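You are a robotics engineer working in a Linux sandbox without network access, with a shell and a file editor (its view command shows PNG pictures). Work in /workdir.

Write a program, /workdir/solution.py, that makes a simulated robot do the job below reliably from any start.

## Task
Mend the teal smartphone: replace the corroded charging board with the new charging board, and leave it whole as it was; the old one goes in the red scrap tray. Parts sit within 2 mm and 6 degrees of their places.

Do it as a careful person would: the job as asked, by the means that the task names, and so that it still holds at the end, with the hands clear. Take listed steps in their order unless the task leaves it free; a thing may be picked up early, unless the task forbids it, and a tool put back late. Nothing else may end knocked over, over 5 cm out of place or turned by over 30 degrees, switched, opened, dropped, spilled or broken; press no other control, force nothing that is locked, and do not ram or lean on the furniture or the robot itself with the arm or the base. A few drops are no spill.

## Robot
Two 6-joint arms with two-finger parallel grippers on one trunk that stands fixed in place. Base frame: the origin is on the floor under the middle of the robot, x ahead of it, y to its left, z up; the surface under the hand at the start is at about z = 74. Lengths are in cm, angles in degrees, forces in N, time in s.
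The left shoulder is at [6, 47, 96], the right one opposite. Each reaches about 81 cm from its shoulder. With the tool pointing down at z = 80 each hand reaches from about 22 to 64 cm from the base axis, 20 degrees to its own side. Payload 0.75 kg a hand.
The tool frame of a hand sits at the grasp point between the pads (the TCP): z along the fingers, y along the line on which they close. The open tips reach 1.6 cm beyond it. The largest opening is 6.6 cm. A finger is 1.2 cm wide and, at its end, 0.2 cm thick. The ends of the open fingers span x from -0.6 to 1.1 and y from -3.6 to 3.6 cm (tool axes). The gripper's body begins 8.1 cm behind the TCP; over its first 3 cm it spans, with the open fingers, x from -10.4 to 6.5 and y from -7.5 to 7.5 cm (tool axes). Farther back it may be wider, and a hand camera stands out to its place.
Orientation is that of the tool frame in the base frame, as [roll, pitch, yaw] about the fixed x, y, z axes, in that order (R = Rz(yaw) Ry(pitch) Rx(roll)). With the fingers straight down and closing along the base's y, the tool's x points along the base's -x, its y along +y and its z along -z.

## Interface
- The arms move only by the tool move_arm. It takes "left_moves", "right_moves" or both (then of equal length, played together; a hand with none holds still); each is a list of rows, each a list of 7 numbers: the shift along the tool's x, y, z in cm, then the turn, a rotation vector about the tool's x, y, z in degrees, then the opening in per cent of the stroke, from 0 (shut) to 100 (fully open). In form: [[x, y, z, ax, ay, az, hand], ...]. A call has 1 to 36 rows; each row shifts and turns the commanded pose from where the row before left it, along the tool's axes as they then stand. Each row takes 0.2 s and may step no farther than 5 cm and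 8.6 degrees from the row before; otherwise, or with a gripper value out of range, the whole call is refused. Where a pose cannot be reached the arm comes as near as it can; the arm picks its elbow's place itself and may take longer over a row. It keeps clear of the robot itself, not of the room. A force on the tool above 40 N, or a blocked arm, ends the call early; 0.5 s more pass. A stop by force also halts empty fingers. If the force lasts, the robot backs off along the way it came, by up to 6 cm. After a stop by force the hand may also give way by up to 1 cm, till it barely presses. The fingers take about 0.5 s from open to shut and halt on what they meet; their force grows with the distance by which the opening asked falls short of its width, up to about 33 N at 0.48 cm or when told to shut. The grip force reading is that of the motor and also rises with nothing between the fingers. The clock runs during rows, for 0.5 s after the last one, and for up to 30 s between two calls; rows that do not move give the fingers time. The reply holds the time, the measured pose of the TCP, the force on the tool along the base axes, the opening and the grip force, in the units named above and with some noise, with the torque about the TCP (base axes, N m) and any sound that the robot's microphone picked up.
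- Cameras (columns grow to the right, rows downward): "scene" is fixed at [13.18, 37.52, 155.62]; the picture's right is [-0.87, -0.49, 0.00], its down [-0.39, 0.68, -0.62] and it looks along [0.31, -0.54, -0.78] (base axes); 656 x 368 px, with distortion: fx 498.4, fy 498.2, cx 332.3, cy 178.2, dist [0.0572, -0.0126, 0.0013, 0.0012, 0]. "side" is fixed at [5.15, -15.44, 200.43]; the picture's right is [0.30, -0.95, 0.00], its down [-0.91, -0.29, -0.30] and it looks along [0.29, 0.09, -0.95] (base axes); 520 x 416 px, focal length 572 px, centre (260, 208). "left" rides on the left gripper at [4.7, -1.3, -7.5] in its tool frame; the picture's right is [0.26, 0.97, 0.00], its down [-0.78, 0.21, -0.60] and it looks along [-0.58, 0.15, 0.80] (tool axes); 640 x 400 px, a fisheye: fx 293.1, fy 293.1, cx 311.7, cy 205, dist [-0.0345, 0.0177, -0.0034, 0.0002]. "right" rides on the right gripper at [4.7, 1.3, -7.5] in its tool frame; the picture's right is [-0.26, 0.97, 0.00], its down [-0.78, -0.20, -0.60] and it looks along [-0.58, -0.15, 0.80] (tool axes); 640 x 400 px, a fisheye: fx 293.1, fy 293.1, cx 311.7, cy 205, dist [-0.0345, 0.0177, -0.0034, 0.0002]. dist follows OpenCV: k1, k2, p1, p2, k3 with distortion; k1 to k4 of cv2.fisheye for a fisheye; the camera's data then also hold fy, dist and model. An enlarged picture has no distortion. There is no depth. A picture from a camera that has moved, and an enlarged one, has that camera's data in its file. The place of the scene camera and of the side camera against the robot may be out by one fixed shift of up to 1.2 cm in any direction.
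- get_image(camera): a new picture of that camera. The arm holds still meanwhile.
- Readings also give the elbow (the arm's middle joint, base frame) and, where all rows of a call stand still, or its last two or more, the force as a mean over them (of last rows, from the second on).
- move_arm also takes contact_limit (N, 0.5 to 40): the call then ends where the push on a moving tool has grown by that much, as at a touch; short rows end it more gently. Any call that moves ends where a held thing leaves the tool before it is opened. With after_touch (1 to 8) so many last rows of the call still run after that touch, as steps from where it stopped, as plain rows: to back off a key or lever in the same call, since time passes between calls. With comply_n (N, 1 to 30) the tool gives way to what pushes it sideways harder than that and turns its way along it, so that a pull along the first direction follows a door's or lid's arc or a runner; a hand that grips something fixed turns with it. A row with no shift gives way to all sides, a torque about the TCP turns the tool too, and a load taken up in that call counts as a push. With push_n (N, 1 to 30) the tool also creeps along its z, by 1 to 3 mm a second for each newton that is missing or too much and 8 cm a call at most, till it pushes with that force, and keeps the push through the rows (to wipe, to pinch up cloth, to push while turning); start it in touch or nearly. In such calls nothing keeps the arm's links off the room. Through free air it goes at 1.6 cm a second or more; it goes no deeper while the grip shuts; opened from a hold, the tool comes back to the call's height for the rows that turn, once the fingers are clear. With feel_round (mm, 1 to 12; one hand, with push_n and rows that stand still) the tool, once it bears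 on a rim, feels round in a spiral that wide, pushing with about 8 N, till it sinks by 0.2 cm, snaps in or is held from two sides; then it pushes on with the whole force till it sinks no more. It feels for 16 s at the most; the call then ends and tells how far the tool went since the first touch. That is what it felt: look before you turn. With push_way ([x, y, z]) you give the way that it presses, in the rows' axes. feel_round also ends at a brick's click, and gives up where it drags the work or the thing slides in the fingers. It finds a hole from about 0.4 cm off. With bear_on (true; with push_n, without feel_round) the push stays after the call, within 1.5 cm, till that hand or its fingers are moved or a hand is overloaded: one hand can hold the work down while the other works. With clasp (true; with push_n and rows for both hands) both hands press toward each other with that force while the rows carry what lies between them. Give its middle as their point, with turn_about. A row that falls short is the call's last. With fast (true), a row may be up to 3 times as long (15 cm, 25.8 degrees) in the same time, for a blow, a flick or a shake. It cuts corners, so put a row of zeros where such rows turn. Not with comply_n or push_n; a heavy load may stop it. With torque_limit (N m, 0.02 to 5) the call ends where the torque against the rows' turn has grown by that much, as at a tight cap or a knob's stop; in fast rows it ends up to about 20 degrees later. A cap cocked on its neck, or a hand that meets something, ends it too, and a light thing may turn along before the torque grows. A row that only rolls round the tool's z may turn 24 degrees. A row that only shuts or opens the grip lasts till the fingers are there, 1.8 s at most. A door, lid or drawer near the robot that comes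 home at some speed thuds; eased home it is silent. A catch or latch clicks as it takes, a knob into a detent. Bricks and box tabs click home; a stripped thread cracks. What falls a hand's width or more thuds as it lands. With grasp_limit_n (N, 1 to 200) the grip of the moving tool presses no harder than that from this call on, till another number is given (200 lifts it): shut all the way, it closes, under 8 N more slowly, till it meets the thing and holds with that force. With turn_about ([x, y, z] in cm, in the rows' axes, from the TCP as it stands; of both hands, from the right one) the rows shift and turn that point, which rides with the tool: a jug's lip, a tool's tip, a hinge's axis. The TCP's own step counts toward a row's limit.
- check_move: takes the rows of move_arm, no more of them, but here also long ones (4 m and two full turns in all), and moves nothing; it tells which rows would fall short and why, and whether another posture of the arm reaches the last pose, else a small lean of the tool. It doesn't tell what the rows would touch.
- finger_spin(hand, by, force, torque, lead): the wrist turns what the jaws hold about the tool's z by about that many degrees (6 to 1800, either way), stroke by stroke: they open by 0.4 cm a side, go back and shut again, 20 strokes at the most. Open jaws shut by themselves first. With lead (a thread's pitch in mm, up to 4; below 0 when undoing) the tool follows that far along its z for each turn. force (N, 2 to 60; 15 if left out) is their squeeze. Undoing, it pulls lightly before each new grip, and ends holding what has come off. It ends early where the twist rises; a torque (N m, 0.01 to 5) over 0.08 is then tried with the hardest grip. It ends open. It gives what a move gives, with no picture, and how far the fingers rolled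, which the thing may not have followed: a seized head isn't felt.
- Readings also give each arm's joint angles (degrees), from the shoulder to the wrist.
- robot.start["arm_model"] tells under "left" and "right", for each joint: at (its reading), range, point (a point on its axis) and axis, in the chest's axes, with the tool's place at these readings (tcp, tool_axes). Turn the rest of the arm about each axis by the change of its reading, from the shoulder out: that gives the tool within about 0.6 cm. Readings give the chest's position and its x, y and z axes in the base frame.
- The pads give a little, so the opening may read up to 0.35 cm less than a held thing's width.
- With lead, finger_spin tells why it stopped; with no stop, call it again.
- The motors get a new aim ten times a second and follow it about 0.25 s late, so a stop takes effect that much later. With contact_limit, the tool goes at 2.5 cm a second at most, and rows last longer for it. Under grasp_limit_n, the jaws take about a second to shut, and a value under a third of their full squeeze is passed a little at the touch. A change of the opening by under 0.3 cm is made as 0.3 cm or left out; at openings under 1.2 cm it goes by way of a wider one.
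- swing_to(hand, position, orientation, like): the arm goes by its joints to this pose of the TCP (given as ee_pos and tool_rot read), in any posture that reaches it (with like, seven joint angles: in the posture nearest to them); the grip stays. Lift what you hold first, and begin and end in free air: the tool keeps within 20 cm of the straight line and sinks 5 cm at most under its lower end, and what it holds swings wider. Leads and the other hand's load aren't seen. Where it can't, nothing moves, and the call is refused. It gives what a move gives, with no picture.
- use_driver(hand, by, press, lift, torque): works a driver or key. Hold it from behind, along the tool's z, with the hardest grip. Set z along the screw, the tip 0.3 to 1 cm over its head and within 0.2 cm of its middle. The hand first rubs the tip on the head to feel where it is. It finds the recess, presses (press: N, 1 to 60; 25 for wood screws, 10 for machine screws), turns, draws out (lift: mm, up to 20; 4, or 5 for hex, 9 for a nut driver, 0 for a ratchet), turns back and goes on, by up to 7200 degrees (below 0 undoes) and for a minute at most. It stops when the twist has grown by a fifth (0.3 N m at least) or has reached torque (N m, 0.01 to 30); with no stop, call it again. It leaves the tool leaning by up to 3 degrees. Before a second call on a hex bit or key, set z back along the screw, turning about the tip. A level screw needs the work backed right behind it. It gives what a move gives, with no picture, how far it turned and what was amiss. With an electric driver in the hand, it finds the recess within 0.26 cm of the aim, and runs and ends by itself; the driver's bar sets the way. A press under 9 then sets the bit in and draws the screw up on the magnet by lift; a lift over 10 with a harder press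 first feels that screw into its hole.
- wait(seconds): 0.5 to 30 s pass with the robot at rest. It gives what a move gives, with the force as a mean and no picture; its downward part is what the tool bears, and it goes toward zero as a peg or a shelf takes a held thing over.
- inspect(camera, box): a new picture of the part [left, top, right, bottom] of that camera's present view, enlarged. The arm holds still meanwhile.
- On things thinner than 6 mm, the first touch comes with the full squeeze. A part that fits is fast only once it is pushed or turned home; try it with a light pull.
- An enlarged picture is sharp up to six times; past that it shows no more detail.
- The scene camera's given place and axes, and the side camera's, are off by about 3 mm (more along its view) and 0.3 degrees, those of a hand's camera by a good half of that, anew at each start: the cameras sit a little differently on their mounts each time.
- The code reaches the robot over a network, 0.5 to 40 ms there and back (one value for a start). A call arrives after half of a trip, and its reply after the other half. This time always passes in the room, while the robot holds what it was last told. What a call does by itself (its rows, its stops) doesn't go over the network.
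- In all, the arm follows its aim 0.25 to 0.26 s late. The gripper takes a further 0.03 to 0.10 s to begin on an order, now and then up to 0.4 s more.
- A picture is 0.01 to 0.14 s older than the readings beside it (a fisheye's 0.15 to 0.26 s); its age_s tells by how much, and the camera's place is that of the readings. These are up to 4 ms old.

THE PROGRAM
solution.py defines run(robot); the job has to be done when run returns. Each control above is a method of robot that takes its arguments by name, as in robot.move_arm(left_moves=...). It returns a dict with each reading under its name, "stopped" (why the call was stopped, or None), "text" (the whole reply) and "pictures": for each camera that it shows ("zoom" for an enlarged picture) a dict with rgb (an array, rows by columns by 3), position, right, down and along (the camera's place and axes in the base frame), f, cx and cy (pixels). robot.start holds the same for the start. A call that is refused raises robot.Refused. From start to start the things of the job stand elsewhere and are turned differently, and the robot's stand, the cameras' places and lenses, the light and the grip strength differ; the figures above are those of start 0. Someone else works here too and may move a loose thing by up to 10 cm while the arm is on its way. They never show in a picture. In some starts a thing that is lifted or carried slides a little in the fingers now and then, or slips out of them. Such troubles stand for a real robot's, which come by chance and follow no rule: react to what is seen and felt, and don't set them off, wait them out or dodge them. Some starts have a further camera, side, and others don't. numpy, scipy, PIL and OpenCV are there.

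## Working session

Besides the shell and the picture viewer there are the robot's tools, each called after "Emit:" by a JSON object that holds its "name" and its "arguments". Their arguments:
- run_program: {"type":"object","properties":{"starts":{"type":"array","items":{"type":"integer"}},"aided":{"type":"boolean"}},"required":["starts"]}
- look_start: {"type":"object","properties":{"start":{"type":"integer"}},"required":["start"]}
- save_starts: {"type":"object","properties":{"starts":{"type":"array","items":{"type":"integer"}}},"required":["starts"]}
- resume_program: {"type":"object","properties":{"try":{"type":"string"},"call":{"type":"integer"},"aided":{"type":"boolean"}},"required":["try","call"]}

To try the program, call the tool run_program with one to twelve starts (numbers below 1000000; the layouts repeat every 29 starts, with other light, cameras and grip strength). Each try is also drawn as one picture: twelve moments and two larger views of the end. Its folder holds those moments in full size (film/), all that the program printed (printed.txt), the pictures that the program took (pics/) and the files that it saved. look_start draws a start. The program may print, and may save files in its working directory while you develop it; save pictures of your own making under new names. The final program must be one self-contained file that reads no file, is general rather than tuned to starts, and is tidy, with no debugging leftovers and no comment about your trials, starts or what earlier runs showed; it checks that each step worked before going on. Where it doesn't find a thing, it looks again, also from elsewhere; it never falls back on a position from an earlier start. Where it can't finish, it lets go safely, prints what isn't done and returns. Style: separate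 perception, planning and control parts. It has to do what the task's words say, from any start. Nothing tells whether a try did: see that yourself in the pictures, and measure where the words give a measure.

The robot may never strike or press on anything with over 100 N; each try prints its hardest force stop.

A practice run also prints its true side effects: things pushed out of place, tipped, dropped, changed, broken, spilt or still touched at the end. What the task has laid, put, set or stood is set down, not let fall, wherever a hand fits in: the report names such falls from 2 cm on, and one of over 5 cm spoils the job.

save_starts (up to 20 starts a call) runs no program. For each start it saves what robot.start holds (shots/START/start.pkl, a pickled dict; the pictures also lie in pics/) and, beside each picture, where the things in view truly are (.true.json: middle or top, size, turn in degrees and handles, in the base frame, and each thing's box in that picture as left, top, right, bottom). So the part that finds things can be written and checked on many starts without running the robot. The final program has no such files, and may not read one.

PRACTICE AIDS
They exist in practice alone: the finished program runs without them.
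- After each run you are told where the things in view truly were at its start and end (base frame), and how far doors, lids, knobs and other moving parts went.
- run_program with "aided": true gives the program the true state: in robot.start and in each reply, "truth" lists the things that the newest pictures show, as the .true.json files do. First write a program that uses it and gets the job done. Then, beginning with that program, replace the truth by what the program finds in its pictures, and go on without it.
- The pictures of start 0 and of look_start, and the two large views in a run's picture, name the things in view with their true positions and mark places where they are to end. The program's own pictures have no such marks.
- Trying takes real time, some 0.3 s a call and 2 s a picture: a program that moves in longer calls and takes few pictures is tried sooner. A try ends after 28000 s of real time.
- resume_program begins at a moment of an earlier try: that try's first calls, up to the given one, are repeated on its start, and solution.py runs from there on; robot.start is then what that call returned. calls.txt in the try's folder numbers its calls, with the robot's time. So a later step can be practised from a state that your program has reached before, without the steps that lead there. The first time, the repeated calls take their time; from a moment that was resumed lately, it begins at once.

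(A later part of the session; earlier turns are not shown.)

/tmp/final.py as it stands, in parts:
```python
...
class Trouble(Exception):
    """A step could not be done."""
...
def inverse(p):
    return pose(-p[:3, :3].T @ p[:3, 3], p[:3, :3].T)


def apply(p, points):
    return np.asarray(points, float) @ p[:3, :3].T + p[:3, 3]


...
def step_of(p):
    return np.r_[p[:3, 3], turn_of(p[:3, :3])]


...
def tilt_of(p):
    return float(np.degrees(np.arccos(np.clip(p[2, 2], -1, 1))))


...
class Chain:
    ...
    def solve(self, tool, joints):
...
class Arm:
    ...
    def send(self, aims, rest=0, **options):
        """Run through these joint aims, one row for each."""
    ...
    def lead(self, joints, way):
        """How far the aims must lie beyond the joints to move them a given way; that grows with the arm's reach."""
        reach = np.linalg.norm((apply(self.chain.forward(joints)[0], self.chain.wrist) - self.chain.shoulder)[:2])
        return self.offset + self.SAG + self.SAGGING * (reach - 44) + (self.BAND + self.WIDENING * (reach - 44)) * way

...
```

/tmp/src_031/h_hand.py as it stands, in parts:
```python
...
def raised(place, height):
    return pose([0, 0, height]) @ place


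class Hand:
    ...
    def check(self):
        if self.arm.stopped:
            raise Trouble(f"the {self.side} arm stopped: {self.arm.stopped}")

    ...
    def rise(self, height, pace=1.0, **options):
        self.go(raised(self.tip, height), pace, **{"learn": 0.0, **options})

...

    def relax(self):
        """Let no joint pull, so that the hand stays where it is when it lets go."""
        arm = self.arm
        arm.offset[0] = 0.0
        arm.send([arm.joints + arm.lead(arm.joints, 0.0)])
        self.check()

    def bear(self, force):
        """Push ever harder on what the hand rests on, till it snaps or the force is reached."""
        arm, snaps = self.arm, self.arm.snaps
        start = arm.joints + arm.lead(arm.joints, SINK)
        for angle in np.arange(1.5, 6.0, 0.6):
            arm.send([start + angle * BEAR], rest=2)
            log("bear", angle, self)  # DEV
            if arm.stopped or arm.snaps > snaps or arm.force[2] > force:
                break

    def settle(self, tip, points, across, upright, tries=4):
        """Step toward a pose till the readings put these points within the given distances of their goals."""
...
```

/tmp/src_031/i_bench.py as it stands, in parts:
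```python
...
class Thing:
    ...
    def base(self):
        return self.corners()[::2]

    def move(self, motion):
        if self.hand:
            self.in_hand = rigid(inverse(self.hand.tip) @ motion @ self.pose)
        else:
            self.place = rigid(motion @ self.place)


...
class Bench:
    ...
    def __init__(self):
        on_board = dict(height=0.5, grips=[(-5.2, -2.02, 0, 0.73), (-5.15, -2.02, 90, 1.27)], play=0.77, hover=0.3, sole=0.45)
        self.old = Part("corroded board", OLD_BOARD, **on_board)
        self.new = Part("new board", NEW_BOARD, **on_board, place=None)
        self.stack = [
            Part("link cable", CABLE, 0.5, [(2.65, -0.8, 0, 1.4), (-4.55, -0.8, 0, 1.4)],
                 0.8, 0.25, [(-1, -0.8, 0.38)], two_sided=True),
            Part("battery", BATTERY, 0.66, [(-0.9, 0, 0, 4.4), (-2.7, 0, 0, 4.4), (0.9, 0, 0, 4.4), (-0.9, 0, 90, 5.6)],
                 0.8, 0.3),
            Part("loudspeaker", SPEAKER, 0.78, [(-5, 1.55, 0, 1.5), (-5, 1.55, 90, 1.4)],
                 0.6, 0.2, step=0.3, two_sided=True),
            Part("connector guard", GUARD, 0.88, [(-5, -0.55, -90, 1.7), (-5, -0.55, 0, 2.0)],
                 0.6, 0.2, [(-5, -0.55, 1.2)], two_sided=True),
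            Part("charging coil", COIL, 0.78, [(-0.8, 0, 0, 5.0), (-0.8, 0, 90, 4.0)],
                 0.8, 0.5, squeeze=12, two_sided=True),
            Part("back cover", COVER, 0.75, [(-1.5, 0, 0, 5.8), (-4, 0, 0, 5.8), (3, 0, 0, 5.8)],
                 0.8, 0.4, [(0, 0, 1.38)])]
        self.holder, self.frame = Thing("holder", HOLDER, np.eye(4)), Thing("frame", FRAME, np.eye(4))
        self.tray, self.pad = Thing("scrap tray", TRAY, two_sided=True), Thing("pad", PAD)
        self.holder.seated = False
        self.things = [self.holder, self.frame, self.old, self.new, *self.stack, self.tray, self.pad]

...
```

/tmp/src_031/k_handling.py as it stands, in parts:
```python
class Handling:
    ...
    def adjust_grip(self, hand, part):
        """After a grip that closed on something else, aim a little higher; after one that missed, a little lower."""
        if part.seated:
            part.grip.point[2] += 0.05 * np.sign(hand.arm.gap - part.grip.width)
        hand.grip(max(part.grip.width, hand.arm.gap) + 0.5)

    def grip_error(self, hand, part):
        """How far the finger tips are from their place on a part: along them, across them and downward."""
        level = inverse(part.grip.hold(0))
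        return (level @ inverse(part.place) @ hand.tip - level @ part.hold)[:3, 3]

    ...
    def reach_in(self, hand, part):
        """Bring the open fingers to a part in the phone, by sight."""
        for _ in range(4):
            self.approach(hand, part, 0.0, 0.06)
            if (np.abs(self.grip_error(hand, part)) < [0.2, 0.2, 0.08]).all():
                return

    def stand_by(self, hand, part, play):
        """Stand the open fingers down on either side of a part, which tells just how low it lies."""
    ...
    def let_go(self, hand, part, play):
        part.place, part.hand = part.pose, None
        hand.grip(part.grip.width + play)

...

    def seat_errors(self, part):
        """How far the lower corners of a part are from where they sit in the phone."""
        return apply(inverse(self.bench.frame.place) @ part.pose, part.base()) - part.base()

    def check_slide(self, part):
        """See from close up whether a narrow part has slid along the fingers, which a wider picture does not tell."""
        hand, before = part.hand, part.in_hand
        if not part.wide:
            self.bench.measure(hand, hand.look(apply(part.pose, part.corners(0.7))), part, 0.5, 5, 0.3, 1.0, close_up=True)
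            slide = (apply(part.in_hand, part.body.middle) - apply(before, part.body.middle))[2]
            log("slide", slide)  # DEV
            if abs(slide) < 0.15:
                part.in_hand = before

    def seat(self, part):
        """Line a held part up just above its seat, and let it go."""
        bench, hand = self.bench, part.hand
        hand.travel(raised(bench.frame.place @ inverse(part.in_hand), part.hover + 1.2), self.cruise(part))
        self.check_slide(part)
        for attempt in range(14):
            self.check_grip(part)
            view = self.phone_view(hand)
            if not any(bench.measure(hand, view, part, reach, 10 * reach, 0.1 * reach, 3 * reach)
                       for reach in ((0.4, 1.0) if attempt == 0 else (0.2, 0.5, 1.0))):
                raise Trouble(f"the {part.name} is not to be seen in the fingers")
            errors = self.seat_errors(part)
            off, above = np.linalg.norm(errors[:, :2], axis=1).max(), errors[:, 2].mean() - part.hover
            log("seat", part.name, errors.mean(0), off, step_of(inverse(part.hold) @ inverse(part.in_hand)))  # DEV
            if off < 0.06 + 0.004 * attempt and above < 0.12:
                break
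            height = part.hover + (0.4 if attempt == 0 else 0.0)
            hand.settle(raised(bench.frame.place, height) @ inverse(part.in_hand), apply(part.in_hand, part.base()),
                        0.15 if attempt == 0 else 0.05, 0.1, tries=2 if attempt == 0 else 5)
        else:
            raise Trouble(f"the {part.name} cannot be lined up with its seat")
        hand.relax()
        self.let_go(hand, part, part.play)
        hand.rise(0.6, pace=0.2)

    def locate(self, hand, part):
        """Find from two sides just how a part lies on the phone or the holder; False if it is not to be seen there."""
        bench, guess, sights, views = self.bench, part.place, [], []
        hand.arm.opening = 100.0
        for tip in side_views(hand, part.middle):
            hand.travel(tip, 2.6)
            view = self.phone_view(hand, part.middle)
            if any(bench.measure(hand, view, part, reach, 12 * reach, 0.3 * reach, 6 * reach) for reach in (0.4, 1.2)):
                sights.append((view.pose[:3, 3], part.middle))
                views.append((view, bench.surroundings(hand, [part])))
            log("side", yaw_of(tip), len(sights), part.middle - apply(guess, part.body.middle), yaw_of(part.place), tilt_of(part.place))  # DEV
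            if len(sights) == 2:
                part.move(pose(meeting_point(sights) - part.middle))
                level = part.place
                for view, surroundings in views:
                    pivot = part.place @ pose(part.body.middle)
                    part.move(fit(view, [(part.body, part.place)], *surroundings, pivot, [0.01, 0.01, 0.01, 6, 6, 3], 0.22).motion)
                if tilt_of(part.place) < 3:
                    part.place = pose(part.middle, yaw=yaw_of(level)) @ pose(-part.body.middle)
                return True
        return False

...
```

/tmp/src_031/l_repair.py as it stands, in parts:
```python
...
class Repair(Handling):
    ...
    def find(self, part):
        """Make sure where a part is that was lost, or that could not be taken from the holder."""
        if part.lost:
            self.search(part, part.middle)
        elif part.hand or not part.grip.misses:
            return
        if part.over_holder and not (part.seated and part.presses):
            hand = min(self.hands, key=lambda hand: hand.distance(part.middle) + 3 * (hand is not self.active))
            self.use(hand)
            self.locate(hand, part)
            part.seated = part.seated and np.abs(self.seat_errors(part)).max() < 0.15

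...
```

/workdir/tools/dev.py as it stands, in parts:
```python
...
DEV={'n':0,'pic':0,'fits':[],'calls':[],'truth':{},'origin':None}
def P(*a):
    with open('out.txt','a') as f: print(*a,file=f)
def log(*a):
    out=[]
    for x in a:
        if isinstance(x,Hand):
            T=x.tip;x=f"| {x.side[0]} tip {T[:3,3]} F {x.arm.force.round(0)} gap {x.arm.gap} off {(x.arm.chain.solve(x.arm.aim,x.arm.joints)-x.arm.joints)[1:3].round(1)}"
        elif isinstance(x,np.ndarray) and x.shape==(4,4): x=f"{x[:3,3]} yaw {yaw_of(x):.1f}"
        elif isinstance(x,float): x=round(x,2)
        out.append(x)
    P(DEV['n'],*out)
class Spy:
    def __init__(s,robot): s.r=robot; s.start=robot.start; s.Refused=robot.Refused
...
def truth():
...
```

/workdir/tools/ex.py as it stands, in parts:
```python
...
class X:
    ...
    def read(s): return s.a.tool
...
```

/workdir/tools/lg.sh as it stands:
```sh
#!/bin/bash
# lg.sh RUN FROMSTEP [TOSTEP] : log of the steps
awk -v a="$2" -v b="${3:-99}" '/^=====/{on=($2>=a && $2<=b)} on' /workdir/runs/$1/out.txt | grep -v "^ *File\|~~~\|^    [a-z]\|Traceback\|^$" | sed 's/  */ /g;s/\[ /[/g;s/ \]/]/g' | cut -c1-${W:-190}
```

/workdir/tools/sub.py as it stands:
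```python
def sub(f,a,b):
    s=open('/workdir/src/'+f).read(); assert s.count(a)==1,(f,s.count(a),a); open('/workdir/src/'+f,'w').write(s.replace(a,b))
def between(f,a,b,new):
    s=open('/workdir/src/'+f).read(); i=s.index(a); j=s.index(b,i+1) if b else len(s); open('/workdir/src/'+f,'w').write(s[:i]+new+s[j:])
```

```bash
cd /workdir; cat > /tmp/e5.py <<'E'
exec(open('/workdir/tools/sub.py').read())
between('h_hand.py','    def relax(self):','    def bear(','''    def relax(self):
        """Let no joint pull hard, so that the hand neither creeps nor springs while the fingers move."""
        arm = self.arm
        arm.offset[0] = 0.0
        pull = arm.chain.solve(arm.aim, arm.joints) - arm.joints - arm.lead(arm.joints, 0.0)
        arm.send([arm.joints + arm.lead(arm.joints, 0.4 * np.clip(pull / arm.BAND, -1, 1))])
        self.check()

''')
sub('k_handling.py','''            if (np.abs(self.grip_error(hand, part)) < [0.2, 0.2, 0.08]).all():
                return
''','''            if (np.abs(self.grip_error(hand, part)) < [0.2, 0.2, 0.08]).all():
                break
        hand.relax()
''')
between('k_handling.py','    def seat_errors(','    def check_slide(','''    def misfit(self, part):
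        """How far the lower corners of a part are beside their seat in the phone at most, and above it on the whole."""
        errors = apply(inverse(self.bench.frame.place) @ part.pose, part.base()) - part.base()
        log("   misfit", errors.mean(0))  # DEV
        return np.array([np.linalg.norm(errors[:, :2], axis=1).max(), errors[:, 2].mean()])

''')
between('k_handling.py','''            errors = self.seat_errors(part)
            off, above = np.linalg.norm(errors[:, :2], axis=1).max(), errors[:, 2].mean() - part.hover''','    def locate(','''            log("seat", part.name, step_of(inverse(part.hold) @ inverse(part.in_hand)))  # DEV
            if (self.misfit(part) < [0.06 + 0.004 * attempt, part.hover + 0.12]).all():
                hand.relax()
                if self.misfit(part)[0] < 0.09 + 0.004 * attempt:
                    self.let_go(hand, part, part.play)
                    return hand.rise(0.6, pace=0.2)
            points, goal = apply(part.in_hand, part.base()), raised(bench.frame.place, part.hover) @ inverse(part.in_hand)
            if attempt % 5:
                hand.settle(goal, points, 0.05, 0.1, tries=5)
            else:
                hand.arm.offset[0] = 0.0
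                hand.settle(raised(goal, 0.4), points, 0.15, 0.1, tries=2)
        raise Trouble(f"the {part.name} cannot be lined up with its seat")

''')
sub('k_handling.py','for attempt in range(14):','for attempt in range(15):')
sub('k_handling.py','if tilt_of(part.place) < 3:','if tilt_of(part.place) < (7 if part.presses else 3):')
between('k_handling.py','''        errors = self.seat_errors(part)
        off, above = np.linalg.norm(errors[:, :2], axis=1).max(), errors[:, 2].mean() - (0.12''','''        if part.seated:
            part.place = self''','''        log("check", part.name, not part.lost, tilt_of(part.place))  # DEV
        part.seated = not part.lost and (self.misfit(part) < [slack + 0.08, slack + 0.25 * bool(part.presses)]).all()
        truth()  # DEV
''')
sub('k_handling.py','bench, guess, sights, views = self.bench, part.place, [], []','bench, sights, views = self.bench, [], []\n        guess = part.place  # DEV')
sub('l_repair.py','np.abs(self.seat_errors(part)).max() < 0.15','(self.misfit(part) < [0.18, 0.15]).all()')
sub('i_bench.py','0.8, 0.25, [(-1, -0.8, 0.38)]','0.8, 0.33, [(-1, -0.8, 0.38)]')
sub('i_bench.py','0.6, 0.2, [(-5, -0.55, 1.2)]','0.6, 0.3, [(-5, -0.55, 1.2)]')
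s=open('/workdir/tools/dev.py').read()
s=s.replace("    P(DEV['n'],*out)\n","""    if out[0]=='   misfit':
        t=open('out.txt').read();open('out.txt','w').write(t[:-1]+' ~ '+str(out[1])+'\\n');return
    P(DEV['n'],*out)
""")
open('/workdir/tools/dev.py','w').write(s)
E
python3 /tmp/e5.py; grep -n seat_errors src/*.py; tools/final.sh /tmp/final.py; python3 tools/names.py /tmp/final.py | grep -v "unused local"; tools/mk.sh; python3 -c "import solution"
cat > tools/sm.sh <<'E'
#!/bin/bash
# sm.sh RUN : summary of a batch
for d in /workdir/runs/$1_*; do echo "== $(basename $d) $(tail -2 $d/printed.txt | cut -c1-200)"; grep "TROUBLE\|FAILED\|END\|search\|stopped in\|thud" $d/out.txt | sed 's/  */ /g' | cut -c1-150; done
E
chmod +x tools/sm.sh
```

```text
unused globals ['finger', 'STOP_GREY', 'run']
attrs never read set()
long lines 4 max 133
```

Emit:
{"name": "run_program", "arguments": {"starts": [132,133,134,135,137,138,139,140,141,142], "aided": true}}

```text
start 132: the program ran to its end; ended at 649 s after 598 calls; force stops 0; side effects: none; picture: runs/032_start132/film.png
truly, at the start (base frame, cm): new charging board middle [43.0, 8.1, 75.3], turned -88.0 degrees; smartphone frame middle [48.8, -4.5, 76.0], turned -90.0 degrees; teal back cover middle [48.8, -4.5, 76.3], turned -90.0 degrees; scrap top [53.5, 9.5, 74.4], turned -90.0 degrees; display module middle [45.5, -31.2, 75.3], turned -90.0 degrees; earpiece capsule middle [45.5, -37.3, 75.3], turned -90.0 degrees; red scrap tray middle [53.5, 9.5, 75.1], turned -90.0 degrees; round loudspeaker middle [56.0, -31.2, 75.4], turned -90.0 degrees; white torch lamp middle [45.5, -42.0, 75.4], turned -90.0 degrees; grey chassis middle [58.0, -39.0, 75.7], turned -90.0 degrees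; rubber keypad middle [45.5, -48.0, 75.4], turned -90.0 degrees; smartphone leaflet middle [73.9, -7.6, 87.3], turned -100.0 degrees; front housing middle [58.0, -48.0, 75.6], turned -90.0 degrees
truly, at the end (base frame, cm): new charging board middle [43.8, -4.5, 75.9], turned -89.0 degrees; white battery middle [47.9, -4.5, 76.0], turned -90.0 degrees; charging coil middle [48.0, -4.5, 76.2], turned -90.0 degrees; smartphone frame middle [48.8, -4.5, 76.0], turned -90.0 degrees; amber link cable middle [47.8, -5.3, 75.9], turned -90.0 degrees; teal back cover middle [48.8, -4.5, 76.3], turned -90.0 degrees; corroded charging board middle [54.6, 11.1, 74.6], turned -180.0 degrees; scrap top [53.6, 9.4, 74.4], turned -90.0 degrees; earpiece capsule middle [45.5, -37.3, 75.3], turned -90.0 degrees; white torch lamp middle [45.5, -42.0, 75.4], turned -90.0 degrees; display module middle [45.5, -31.2, 75.3], turned -90.0 degrees; rubber keypad middle [45.5, -48.0, 75.4], turned -90.0 degrees; round loudspeaker middle [56.0, -31.2, 75.4], turned -90.0 degrees; grey chassis middle [58.0, -39.0, 75.7], turned -90.0 degrees; front housing middle [58.0, -48.0, 75.6], turned -90.0 degrees; red scrap tray middle [53.6, 9.4, 75.1], turned -90.0 degrees

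start 133: the program ran to its end; ended at 578 s after 509 calls; force stops 0; side effects: none; picture: runs/032_start133/film.png
truly, at the start (base frame, cm): new charging board middle [38.0, 13.0, 75.3], turned -90.0 degrees; smartphone frame middle [43.8, 0.5, 76.0], turned -90.0 degrees; teal back cover middle [43.8, 0.5, 76.3], turned -90.0 degrees; scrap top [48.5, 14.5, 74.4], turned -90.0 degrees; display module middle [40.5, -26.2, 75.3], turned -90.0 degrees; earpiece capsule middle [40.5, -32.3, 75.3], turned -90.0 degrees; round loudspeaker middle [51.0, -26.2, 75.4], turned -90.0 degrees; white torch lamp middle [40.5, -37.0, 75.4], turned -90.0 degrees; grey chassis middle [53.0, -34.0, 75.7], turned -90.0 degrees; red scrap tray middle [48.5, 14.5, 75.1], turned -90.0 degrees; smartphone leaflet middle [69.2, -2.8, 87.3], turned -87.0 degrees; rubber keypad middle [40.5, -43.0, 75.4], turned -90.0 degrees; front housing middle [53.0, -43.0, 75.6], turned -90.0 degrees
truly, at the end (base frame, cm): new charging board middle [38.8, 0.5, 75.9], turned -90.0 degrees; white battery middle [42.9, 0.5, 76.0], turned -90.0 degrees; charging coil middle [43.0, 0.5, 76.2], turned -90.0 degrees; smartphone frame middle [43.8, 0.5, 76.0], turned -90.0 degrees; amber link cable middle [42.8, -0.3, 75.9], turned -90.0 degrees; connector guard middle [38.8, -0.1, 76.4], turned -90.0 degrees; teal back cover middle [43.8, 0.5, 76.3], turned -90.0 degrees; corroded charging board middle [48.2, 14.6, 74.6], turned -89.0 degrees; scrap top [48.5, 14.5, 74.4], turned -90.0 degrees; white torch lamp middle [40.5, -37.0, 75.4], turned -90.0 degrees; rubber keypad middle [40.5, -43.0, 75.4], turned -90.0 degrees; earpiece capsule middle [40.5, -32.3, 75.3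], turned -90.0 degrees; display module middle [40.5, -26.2, 75.3], turned -90.0 degrees; grey chassis middle [53.0, -34.0, 75.7], turned -90.0 degrees; front housing middle [53.0, -43.0, 75.6], turned -90.0 degrees; round loudspeaker middle [51.0, -26.2, 75.4], turned -90.0 degrees

start 134: the program ran to its end; ended at 833 s after 584 calls; force stops 0; side effects: none; picture: runs/032_start134/film.png
truly, at the start (base frame, cm): new charging board middle [38.0, 13.0, 75.3], turned -90.0 degrees; smartphone frame middle [43.8, 0.5, 76.0], turned -90.0 degrees; teal back cover middle [43.8, 0.5, 76.3], turned -90.0 degrees; scrap top [49.7, 12.4, 74.4], turned -112.0 degrees; red scrap tray middle [49.7, 12.4, 75.1], turned -112.0 degrees; display module middle [40.5, -26.2, 75.3], turned -90.0 degrees; earpiece capsule middle [40.5, -32.3, 75.3], turned -90.0 degrees; round loudspeaker middle [51.0, -26.2, 75.4], turned -90.0 degrees; white torch lamp middle [40.5, -37.0, 75.4], turned -90.0 degrees; grey chassis middle [53.0, -34.0, 75.7], turned -90.0 degrees; rubber keypad middle [40.5, -43.0, 75.4], turned -90.0 degrees; smartphone leaflet middle [72.1, -3.2, 87.3], turned -84.0 degrees
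truly, at the end (base frame, cm): new charging board middle [38.8, 0.5, 75.9], turned -90.0 degrees; white battery middle [42.9, 0.5, 76.0], turned -90.0 degrees; square loudspeaker middle [38.8, 2.1, 76.2], turned -92.0 degrees; charging coil middle [43.0, 0.5, 76.2], turned -90.0 degrees; smartphone frame middle [43.8, 0.5, 76.0], turned -90.0 degrees; amber link cable middle [42.8, -0.3, 75.9], turned -90.0 degrees; connector guard middle [38.8, -0.1, 76.4], turned -90.0 degrees; teal back cover middle [20.6, 0.8, 74.5], turned 172.0 degrees; corroded charging board middle [49.7, 12.3, 74.6], turned -89.0 degrees; scrap top [49.7, 12.4, 74.4], turned -112.0 degrees; white torch lamp middle [40.5, -37.0, 75.4], turned -90.0 degrees; rubber keypad middle [40.5, -43.0, 75.4], turned -90.0 degrees; earpiece capsule middle [40.5, -32.3, 75.3], turned -90.0 degrees; display module middle [40.5, -26.2, 75.3], turned -90.0 degrees; grey chassis middle [53.0, -34.0, 75.7], turned -90.0 degrees; front housing middle [53.0, -43.0, 75.6], turned -90.0 degrees
FAILED Trouble('the back cover is not to be seen')

start 135: the program ran to its end; ended at 737 s after 686 calls; force stops 0; side effects: none; picture: runs/032_start135/film.png
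truly, at the start (base frame, cm): new charging board middle [43.0, 3.0, 75.3], turned -90.0 degrees; smartphone frame middle [48.8, -9.5, 76.0], turned -90.0 degrees; teal back cover middle [48.8, -9.5, 76.3], turned -90.0 degrees; scrap top [52.5, 6.2, 74.4], turned -94.0 degrees; display module middle [45.5, -36.2, 75.3], turned -90.0 degrees; red scrap tray middle [52.5, 6.2, 75.1], turned -94.0 degrees; earpiece capsule middle [45.5, -42.3, 75.3], turned -90.0 degrees; round loudspeaker middle [56.0, -36.2, 75.4], turned -90.0 degrees; white torch lamp middle [45.5, -47.0, 75.4], turned -90.0 degrees
truly, at the end (base frame, cm): new charging board middle [43.8, -9.5, 75.9], turned -90.0 degrees; white battery middle [47.8, -9.6, 76.1], turned -90.0 degrees; square loudspeaker middle [43.8, -8.0, 76.2], turned -90.0 degrees; charging coil middle [47.9, -9.6, 76.3], turned -90.0 degrees; smartphone frame middle [48.8, -9.5, 76.0], turned -90.0 degrees; amber link cable middle [47.9, -10.3, 76.0], turned -92.0 degrees; connector guard middle [43.8, -10.1, 76.4], turned -90.0 degrees; teal back cover middle [48.8, -9.5, 76.3], turned -90.0 degrees; corroded charging board middle [54.0, 5.9, 74.6], turned -120.0 degrees; scrap top [52.5, 6.2, 74.4], turned -94.0 degrees; display module middle [45.5, -36.2, 75.3], turned -90.0 degrees; earpiece capsule middle [45.5, -42.3, 75.3], turned -90.0 degrees; white torch lamp middle [45.5, -47.0, 75.4], turned -90.0 degrees; rubber keypad middle [45.5, -53.0, 75.4], turned -90.0 degrees; round loudspeaker middle [56.0, -36.2, 75.4], turned -90.0 degrees; grey chassis middle [58.0, -44.0, 75.7], turned -90.0 degrees

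start 137: the program ran to its end; ended at 765 s after 674 calls; force stops 0; side effects: none; picture: runs/032_start137/film.png
truly, at the start (base frame, cm): new charging board middle [43.0, 8.0, 75.3], turned -90.0 degrees; smartphone frame middle [48.8, -4.5, 76.0], turned -90.0 degrees; teal back cover middle [48.8, -4.5, 76.3], turned -90.0 degrees; scrap top [53.5, 9.5, 74.4], turned -90.0 degrees; display module middle [45.5, -31.2, 75.3], turned -90.0 degrees; red scrap tray middle [53.5, 9.5, 75.1], turned -90.0 degrees; earpiece capsule middle [45.5, -37.3, 75.3], turned -90.0 degrees; round loudspeaker middle [56.0, -31.2, 75.4], turned -90.0 degrees; white torch lamp middle [45.5, -42.0, 75.4], turned -90.0 degrees; grey chassis middle [58.0, -39.0, 75.7], turned -90.0 degrees
truly, at the end (base frame, cm): new charging board middle [43.8, -4.5, 75.9], turned -90.0 degrees; white battery middle [47.9, -4.5, 76.0], turned -90.0 degrees; square loudspeaker middle [43.7, -3.0, 76.2], turned -89.0 degrees; charging coil middle [48.0, -4.5, 76.2], turned -90.0 degrees; smartphone frame middle [48.8, -4.5, 76.0], turned -90.0 degrees; amber link cable middle [47.8, -5.3, 75.9], turned -90.0 degrees; connector guard middle [43.8, -5.1, 76.4], turned -89.0 degrees; teal back cover middle [48.8, -4.5, 76.3], turned -90.0 degrees; corroded charging board middle [52.8, 10.5, 74.6], turned -89.0 degrees; scrap top [53.7, 9.4, 74.4], turned -90.0 degrees; earpiece capsule middle [45.5, -37.3, 75.3], turned -90.0 degrees; white torch lamp middle [45.5, -42.0, 75.4], turned -90.0 degrees; display module middle [45.5, -31.2, 75.3], turned -90.0 degrees; rubber keypad middle [45.5, -48.0, 75.4], turned -90.0 degrees; round loudspeaker middle [56.0, -31.2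, 75.4], turned -90.0 degrees; grey chassis middle [58.0, -39.0, 75.7], turned -90.0 degrees

start 138: the program ran to its end; ended at 551 s after 498 calls; force stops 0; side effects: none; picture: runs/032_start138/film.png
truly, at the start (base frame, cm): new charging board middle [43.0, 3.0, 75.3], turned -90.0 degrees; smartphone frame middle [48.8, -9.5, 76.0], turned -90.0 degrees; teal back cover middle [48.8, -9.5, 76.3], turned -90.0 degrees; scrap top [52.6, 2.9, 74.4], turned -56.0 degrees; display module middle [45.5, -36.2, 75.3], turned -90.0 degrees; red scrap tray middle [52.6, 2.9, 75.1], turned -56.0 degrees; earpiece capsule middle [45.5, -42.3, 75.3], turned -90.0 degrees; round loudspeaker middle [56.0, -36.2, 75.4], turned -90.0 degrees; white torch lamp middle [45.5, -47.0, 75.4], turned -90.0 degrees
truly, at the end (base frame, cm): new charging board middle [43.8, -9.5, 75.9], turned -90.0 degrees; smartphone frame middle [48.8, -9.5, 76.0], turned -90.0 degrees; teal back cover middle [48.8, -9.5, 76.3], turned -90.0 degrees; corroded charging board middle [53.6, 4.1, 74.6], turned -61.0 degrees; scrap top [52.7, 2.9, 74.4], turned -56.0 degrees; display module middle [45.5, -36.2, 75.3], turned -90.0 degrees; earpiece capsule middle [45.5, -42.3, 75.3], turned -90.0 degrees; white torch lamp middle [45.5, -47.0, 75.4], turned -90.0 degrees; rubber keypad middle [45.5, -53.0, 75.4], turned -90.0 degrees; round loudspeaker middle [56.0, -36.2, 75.4], turned -90.0 degrees; grey chassis middle [58.0, -44.0, 75.7], turned -90.0 degrees; front housing middle [58.0, -53.0, 75.6], turned -90.0 degrees; red scrap tray middle [52.7, 2.9, 75.1], turned -56.0 degrees

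start 139: the program ran to its end; ended at 374 s after 318 calls; force stops 0; side effects: none; picture: runs/032_start139/film.png
truly, at the start (base frame, cm): new charging board middle [38.0, 8.0, 75.3], turned -90.0 degrees; smartphone frame middle [43.8, -4.5, 76.0], turned -90.0 degrees; teal back cover middle [43.8, -4.5, 76.3], turned -90.0 degrees; scrap top [47.9, 8.3, 74.4], turned 152.0 degrees; display module middle [40.5, -31.2, 75.3], turned -90.0 degrees; earpiece capsule middle [40.5, -37.3, 75.3], turned -90.0 degrees; round loudspeaker middle [51.0, -31.2, 75.4], turned -90.0 degrees; red scrap tray middle [47.9, 8.3, 75.1], turned 152.0 degrees; white torch lamp middle [40.5, -42.0, 75.4], turned -90.0 degrees; grey chassis middle [53.0, -39.0, 75.7], turned -90.0 degrees; smartphone leaflet middle [70.6, -7.5, 87.3], turned -98.0 degrees; rubber keypad middle [40.5, -48.0, 75.4], turned -90.0 degrees
truly, at the end (base frame, cm): new charging board middle [31.3, 9.3, 74.2], turned 0.0 degrees; white battery middle [27.1, -2.5, 74.2], turned -91.0 degrees; square loudspeaker middle [30.7, -25.6, 74.4], turned -91.0 degrees; charging coil middle [28.7, 3.7, 74.3], turned 180.0 degrees; smartphone frame middle [43.8, -4.5, 76.0], turned -90.0 degrees; amber link cable middle [29.6, -21.7, 74.2], turned -91.0 degrees; connector guard middle [33.8, -25.7, 74.2], turned -1.0 degrees; teal back cover middle [29.1, -12.9, 74.5], turned -1.0 degrees; corroded charging board middle [47.2, 9.4, 74.6], turned -120.0 degrees; scrap top [47.9, 8.3, 74.4], turned 152.0 degrees; earpiece capsule middle [40.5, -37.3, 75.3], turned -90.0 degrees; white torch lamp middle [40.5, -42.0, 75.4], turned -90.0 degrees; display module middle [40.5, -31.2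, 75.3], turned -90.0 degrees; rubber keypad middle [40.5, -48.0, 75.4], turned -90.0 degrees; round loudspeaker middle [51.0, -31.2, 75.4], turned -90.0 degrees; grey chassis middle [53.0, -39.0, 75.7], turned -90.0 degrees
FAILED Trouble('the new board is not to be seen in the fingers')

start 140: the program ran to its end; ended at 560 s after 493 calls; force stops 0; side effects: none; picture: runs/032_start140/film.png
truly, at the start (base frame, cm): new charging board middle [38.0, 13.0, 75.3], turned -90.0 degrees; smartphone frame middle [43.8, 0.5, 76.0], turned -90.0 degrees; teal back cover middle [43.8, 0.5, 76.3], turned -90.0 degrees; scrap top [48.5, 14.5, 74.4], turned -90.0 degrees; red scrap tray middle [48.5, 14.5, 75.1], turned -90.0 degrees; display module middle [40.5, -26.2, 75.3], turned -90.0 degrees; earpiece capsule middle [40.5, -32.3, 75.3], turned -90.0 degrees; round loudspeaker middle [51.0, -26.2, 75.4], turned -90.0 degrees
truly, at the end (base frame, cm): new charging board middle [38.8, 0.5, 75.9], turned -90.0 degrees; white battery middle [42.9, 0.5, 76.0], turned -90.0 degrees; square loudspeaker middle [38.8, 2.0, 76.2], turned -89.0 degrees; charging coil middle [43.0, 0.5, 76.2], turned -90.0 degrees; smartphone frame middle [43.8, 0.5, 76.0], turned -90.0 degrees; amber link cable middle [42.8, -0.3, 75.9], turned -90.0 degrees; connector guard middle [38.8, -0.1, 76.4], turned -90.0 degrees; teal back cover middle [43.8, 0.5, 76.3], turned -90.0 degrees; corroded charging board middle [48.7, 14.4, 74.6], turned -90.0 degrees; scrap top [48.6, 14.4, 74.4], turned -90.0 degrees; white torch lamp middle [40.5, -37.0, 75.4], turned -90.0 degrees; rubber keypad middle [40.5, -43.0, 75.4], turned -90.0 degrees; earpiece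 capsule middle [40.5, -32.3, 75.3], turned -90.0 degrees; display module middle [40.5, -26.2, 75.3], turned -90.0 degrees; grey chassis middle [53.0, -34.0, 75.7], turned -90.0 degrees; front housing middle [53.0, -43.0, 75.6], turned -90.0 degrees

start 141: the program ran to its end; ended at 882 s after 804 calls; force stops 1, the hardest at 48 N; side effects: none; picture: runs/032_start141/film.png
truly, at the start (base frame, cm): new charging board middle [43.0, 8.0, 75.3], turned -90.0 degrees; smartphone frame middle [48.8, -4.5, 76.0], turned -90.0 degrees; teal back cover middle [48.8, -4.5, 76.3], turned -90.0 degrees; scrap top [53.5, 9.5, 74.4], turned -90.0 degrees; display module middle [45.5, -31.2, 75.3], turned -90.0 degrees; earpiece capsule middle [45.5, -37.3, 75.3], turned -90.0 degrees; round loudspeaker middle [56.0, -31.2, 75.4], turned -90.0 degrees; white torch lamp middle [45.5, -42.0, 75.4], turned -90.0 degrees; red scrap tray middle [53.5, 9.5, 75.1], turned -90.0 degrees; grey chassis middle [58.0, -39.0, 75.7], turned -90.0 degrees; rubber keypad middle [45.5, -48.0, 75.4], turned -90.0 degrees; front housing middle [58.0, -48.0, 75.6], turned -90.0 degrees; smartphone leaflet middle [76.8, -12.4, 87.3], turned -90.0 degrees
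truly, at the end (base frame, cm): new charging board middle [43.8, -4.5, 75.9], turned -90.0 degrees; white battery middle [47.9, -4.5, 76.0], turned -90.0 degrees; square loudspeaker middle [43.8, -3.3, 76.2], turned -90.0 degrees; charging coil middle [47.8, -4.2, 76.4], turned -92.0 degrees; smartphone frame middle [48.8, -4.5, 75.9], turned -90.0 degrees; amber link cable middle [47.9, -5.3, 75.9], turned -90.0 degrees; connector guard middle [43.8, -5.0, 76.4], turned -90.0 degrees; teal back cover middle [48.9, -5.7, 76.7], turned -80.0 degrees; corroded charging board middle [52.4, 11.4, 74.6], turned -90.0 degrees; scrap top [53.4, 9.6, 74.4], turned -90.0 degrees; earpiece capsule middle [45.5, -37.3, 75.3], turned -90.0 degrees; white torch lamp middle [45.5, -42.0, 75.4], turned -90.0 degrees; display module middle [45.5, -31.2, 75.3], turned -90.0 degrees; rubber keypad middle [45.5, -48.0, 75.4], turned -90.0 degrees; round loudspeaker middle [56.0, -31.2, 75.4], turned -90.0 degrees; grey chassis middle [58.0, -39.0, 75.7], turned -90.0 degrees
FAILED Trouble('the back cover is not where it was')

start 142: the program ran to its end; ended at 647 s after 545 calls; force stops 0; side effects: none; picture: runs/032_start142/film.png
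truly, at the start (base frame, cm): new charging board middle [38.0, 8.0, 75.3], turned -90.0 degrees; smartphone frame middle [43.8, -4.5, 76.0], turned -90.0 degrees; teal back cover middle [43.8, -4.5, 76.3], turned -90.0 degrees; scrap top [48.5, 9.5, 74.4], turned -90.0 degrees; display module middle [40.5, -31.2, 75.3], turned -90.0 degrees; red scrap tray middle [48.5, 9.5, 75.1], turned -90.0 degrees; round loudspeaker middle [51.0, -31.2, 75.4], turned -90.0 degrees; earpiece capsule middle [40.5, -37.3, 75.3], turned -90.0 degrees; smartphone leaflet middle [67.2, -4.7, 87.3], turned -92.0 degrees; white torch lamp middle [40.5, -42.0, 75.4], turned -90.0 degrees; grey chassis middle [53.0, -39.0, 75.7], turned -90.0 degrees
truly, at the end (base frame, cm): new charging board middle [38.8, -4.5, 75.9], turned -90.0 degrees; smartphone frame middle [43.8, -4.5, 76.0], turned -90.0 degrees; teal back cover middle [43.8, -4.5, 76.3], turned -90.0 degrees; corroded charging board middle [48.7, 9.4, 74.6], turned -120.0 degrees; scrap top [48.5, 9.5, 74.4], turned -90.0 degrees; earpiece capsule middle [40.5, -37.3, 75.3], turned -90.0 degrees; white torch lamp middle [40.5, -42.0, 75.4], turned -90.0 degrees; display module middle [40.5, -31.2, 75.3], turned -90.0 degrees; rubber keypad middle [40.5, -48.0, 75.4], turned -90.0 degrees; round loudspeaker middle [51.0, -31.2, 75.4], turned -90.0 degrees; grey chassis middle [53.0, -39.0, 75.7], turned -90.0 degrees; front housing middle [53.0, -48.0, 75.6], turned -90.0 degrees; red scrap tray middle [48.5, 9.5, 75.1], turned -90.0 degrees; green main board middle [53.0, -68.0, 75.3], turned -90.0 degrees
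```

```bash
cd /workdir; tools/sm.sh 032
```

```text
== 032_start132 
210 TROUBLE the corroded board is not where it was
215 search corroded board [-15. 4. 7.] yaw 180.0 0.78 0.83 [-10.72 10.63 -1.22] 0.46 0.76
END call 595 real 1084
== 032_start133 
436 TROUBLE the charging coil did not drop into its seat
END call 506 real 994
== 032_start134 FAILED Trouble('the back cover is not to be seen')
128 !! ['stopped in row 1 (left hand): the held thing left the tool; the commanded pose is now the measured one'] stopped in row 1 (left hand): the he
128 TROUBLE the left arm stopped: stopped in row 1 (left hand): the held thing left the tool; the commanded pose is now the measured one
133 search battery [-3. 4. 7.] yaw 180.0 0.64 0.61 [-0.48 0.11 0.75] 1.1 2.18
134 search battery [-3. 4. 7.] yaw 180.0 0.62 0.59 [-0.48 0.11 0.75] 0.85 0.26
135 search battery [-3. 4. 7.] yaw 180.0 0.62 0.59 [-0.48 0.11 0.75] 0.82 0.18
138 search battery [-9. 0. 7.] yaw 180.0 0.63 0.63 [-0.38 0.13 0.82] 1.2 3.96
453 TROUBLE the back cover is not where it was
490 search back cover [-15. -4. 7.] yaw -90.0 0.2 0.18 [-25.32 0.09 -0.99] 91.49 0.38
490 TROUBLE the back cover is not to be seen
520 search back cover [-15. -4. 7.] yaw -90.0 0.18 0.16 [-25.37 0.12 -0.97] 91.61 0.29
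520 TROUBLE the back cover is not to be seen
540 search back cover [12. 20. 7.] yaw 180.0 0.15 0.16 [24.65 18.46 -0.91] 175.51 0.22
551 search back cover [-15. 20. 7.] yaw 90.0 0.63 0.2 [ 1.78 30.19 -0.9 ] -170.76 0.27
551 TROUBLE the back cover is not to be seen
581 search back cover [-15. 20. 7.] yaw 90.0 0.61 0.2 [ 1.75 30.25 -0.9 ] -170.8 0.21
581 TROUBLE the back cover is not to be seen
FAILED Traceback (most recent call last):
 self.search(part, part.middle)
 File "solution.py", line 1425, in search
== 032_start135 
17 search scrap tray [-6. 4. 7.] yaw 180.0 0.59 0.55 [ 4.02 16.07 -0.35] 85.05 0.76
18 search scrap tray [-6. 4. 7.] yaw 180.0 0.59 0.54 [ 4.01 16.08 -0.34] 84.89 0.65
23 search scrap tray [-9. 4. 7.] yaw 180.0 0.5 0.42 [ 1.86 14.43 -0.24] -3.96 0.46
24 search scrap tray [-9. 4. 7.] yaw 180.0 0.5 0.46 [ 1.86 14.43 -0.24] -3.93 0.48
33 search scrap tray [-6. 4. 7.] yaw 180.0 0.54 0.62 [ 3.99 16.05 -0.33] 85.28 0.65
400 TROUBLE the holder is not to be seen
411 TROUBLE the holder is not to be seen
530 TROUBLE the charging coil did not drop into its seat
575 TROUBLE the charging coil did not drop into its seat
611 TROUBLE the charging coil did not drop into its seat
END call 683 real 1254
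== 032_start137 
270 TROUBLE no bare place is to be found for the new board
376 TROUBLE the link cable did not drop into its seat
END call 671 real 1219
== 032_start138 
309 TROUBLE the loudspeaker is not where it was
314 search loudspeaker [-18. -8. 7.] yaw 180.0 0.71 0.84 [-18.32 -5.49 -1.07] 1.22 0.81
END call 495 real 981
== 032_start139 FAILED Trouble('the new board is not to be seen in the fingers')
290 TROUBLE the new board is not to be seen in the fingers
293 TROUBLE the new board is not to be seen in the fingers
296 TROUBLE the new board is not to be seen in the fingers
299 TROUBLE the new board is not to be seen in the fingers
302 TROUBLE the new board is not to be seen in the fingers
FAILED Traceback (most recent call last):
== 032_start140 
END call 490 real 943
== 032_start141 FAILED Trouble('the back cover is not where it was')
248 TROUBLE the fingers did not close on the new board
547 TROUBLE the charging coil did not drop into its seat
604 !! ['heard: pop', 'stopped in row 10 (right hand): the force on the tool passed its limit at 48 N (the readings are from after the stop); the comm
604 TROUBLE the right arm stopped: stopped in row 10 (right hand): the force on the tool passed its limit at 48 N (the readings are from after the sto
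688 TROUBLE the back cover cannot be lined up with its seat
742 TROUBLE the back cover did not drop into its seat
798 TROUBLE the holder is not to be seen
801 TROUBLE the back cover is not where it was
FAILED Traceback (most recent call last):
== 032_start142 
23 search scrap tray [ 0. 12. 7.] yaw 180.0 0.69 0.64 [ 6.07 14.1 -0.46] 90.25 1.86
END call 542 real 1041
```

```bash
cd /workdir; W=170 tools/lg.sh 032_start139 8 8 | head -50
```

```text
===== 8 fit the new board call 255 real 550 cpu 46
259 resembles new board 0.73
264 resembles new board 0.78
264 pick new board 0.68 [0.05 -0.08 -0.76] | r tip [-5.66 10.58 1.06] F [-13. -29. 4.] gap 2.18 off [-0.1 0.8]
270 touch 0.08 | r tip [-5.2 11.1 0.34] F [-9. -21. 12.] gap 2.15 off [1.1 0.9]
272 fit#165 NEW_BOARD r0.3 0.04/275 [0.27 0.14 0.] [0. -0. -1.1] 0.1s
272 fit#166 NEW_BOARD r0.3 0.21/261 [0.23 0.12 0.22] [0.1 0.6 0.9] 0.1s
272 eased -0.02 [-0.52 0.44 0.07] | r tip [-5.16 11.11 0.32] F [-4. -8. -3.] gap 2.18 off [-1.8 1.]
276 touch -0.04 | r tip [-5.67 10.6 0.28] F [-2. -1. 12.] gap 2.11 off [1.1 0.9]
282 fit#167 NEW_BOARD r0.3 0.05/227 [0.3 0.27 0.] [-0. -0. 0.8] 0.1s
282 fit#168 NEW_BOARD r0.3 0.12/226 [0.17 0.28 0.18] [-0.3 -0. 0.3] 0.1s
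282 eased -0.03 [0.06 0.11 0.08] | r tip [-5.7 10.79 0.25] F [6. 16. 11.] gap 2.11 off [1.5 -0.]
283 grip 25 0 1.4 [0.09 0.29 0.06] | r tip [-5.72 10.97 0.28] F [1. 5. 9.] gap 0.63 off [1.5 -0.3]
284 lift 0.45 [-0.04 -0.21 0.2]
285 lift 1.0 [-0.04 -0.03 0.59]
286 lift 2.0 [-0.03 0.13 1.89]
290 fit#169 HOLDER r0.3 0.35/564 [-0.02 0.32 0.16] [0.7 -0.8 -0.4] 0.2s
290 fit#172 FRAME r0.1 0.44/84 [0.01 -0. 0.] [-0. 0. -0.] 0.0s
290 fit#173 NEW_BOARD r0.4 0.15/255 [-0.02 0.09 -0.] [-0. -0. 1.] 0.1s
290 fit#174 NEW_BOARD r0.4 0.15/256 [-0.02 0.09 0.] [-0.1 -0.1 0.9] 0.1s
290 TROUBLE the new board is not to be seen in the fingers
293 fit#179 FRAME r0.1 0.53/91 [0.01 -0.01 0.] [-0. 0. -0.] 0.0s
293 fit#180 NEW_BOARD r0.4 0.20/231 [0.33 0.12 0.01] [0.2 0.1 -0.8] 0.1s
293 fit#181 NEW_BOARD r0.4 0.28/229 [0.1 0.05 0.22] [1.7 0. 1.1] 0.1s
293 TROUBLE the new board is not to be seen in the fingers
296 fit#186 FRAME r0.1 0.48/89 [0.01 -0. 0.] [-0. 0. -0.] 0.0s
296 fit#187 NEW_BOARD r0.4 0.24/235 [0.42 0.1 0.01] [0.1 0.1 1.3] 0.1s
296 fit#188 NEW_BOARD r0.4 0.28/220 [0.16 0.05 0.24] [0.8 0.1 1.9] 0.1s
296 TROUBLE the new board is not to be seen in the fingers
299 fit#193 FRAME r0.1 0.53/74 [0.01 -0. 0.] [-0. 0. -0.] 0.0s
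299 fit#194 NEW_BOARD r0.4 0.16/244 [0.33 0.12 0.01] [0.2 0. -0.8] 0.1s
299 fit#195 NEW_BOARD r0.4 0.26/226 [0.09 0.05 0.24] [1.9 -0.1 1.2] 0.1s
299 TROUBLE the new board is not to be seen in the fingers
302 fit#200 FRAME r0.1 0.55/91 [0.01 -0.01 0.] [-0. 0. -0.] 0.0s
302 fit#201 NEW_BOARD r0.4 0.21/242 [0.39 0.1 0.01] [0.2 0. 0.3] 0.1s
302 fit#202 NEW_BOARD r0.4 0.27/226 [0.16 0.06 0.21] [1.1 0.2 1.2] 0.1s
302 TROUBLE the new board is not to be seen in the fingers
<run_path>.Trouble: the new board is not to be seen in the fingers
 T new -4.4,0.1,2.5 y2 t20 z1.8
303 spot new board [-13. 13. -1.16] 90.0 1
305 spot check new board 1403 0 265
309 set new board -0.69 | r tip [-11.14 12.71 -1.74] F [-9. -18. 14.] gap 0.63 off [1.4 0.2]
316 resembles new board 0.88
316 lies new board [-13.07 13.34 -1.05] 90.95 0.92
```

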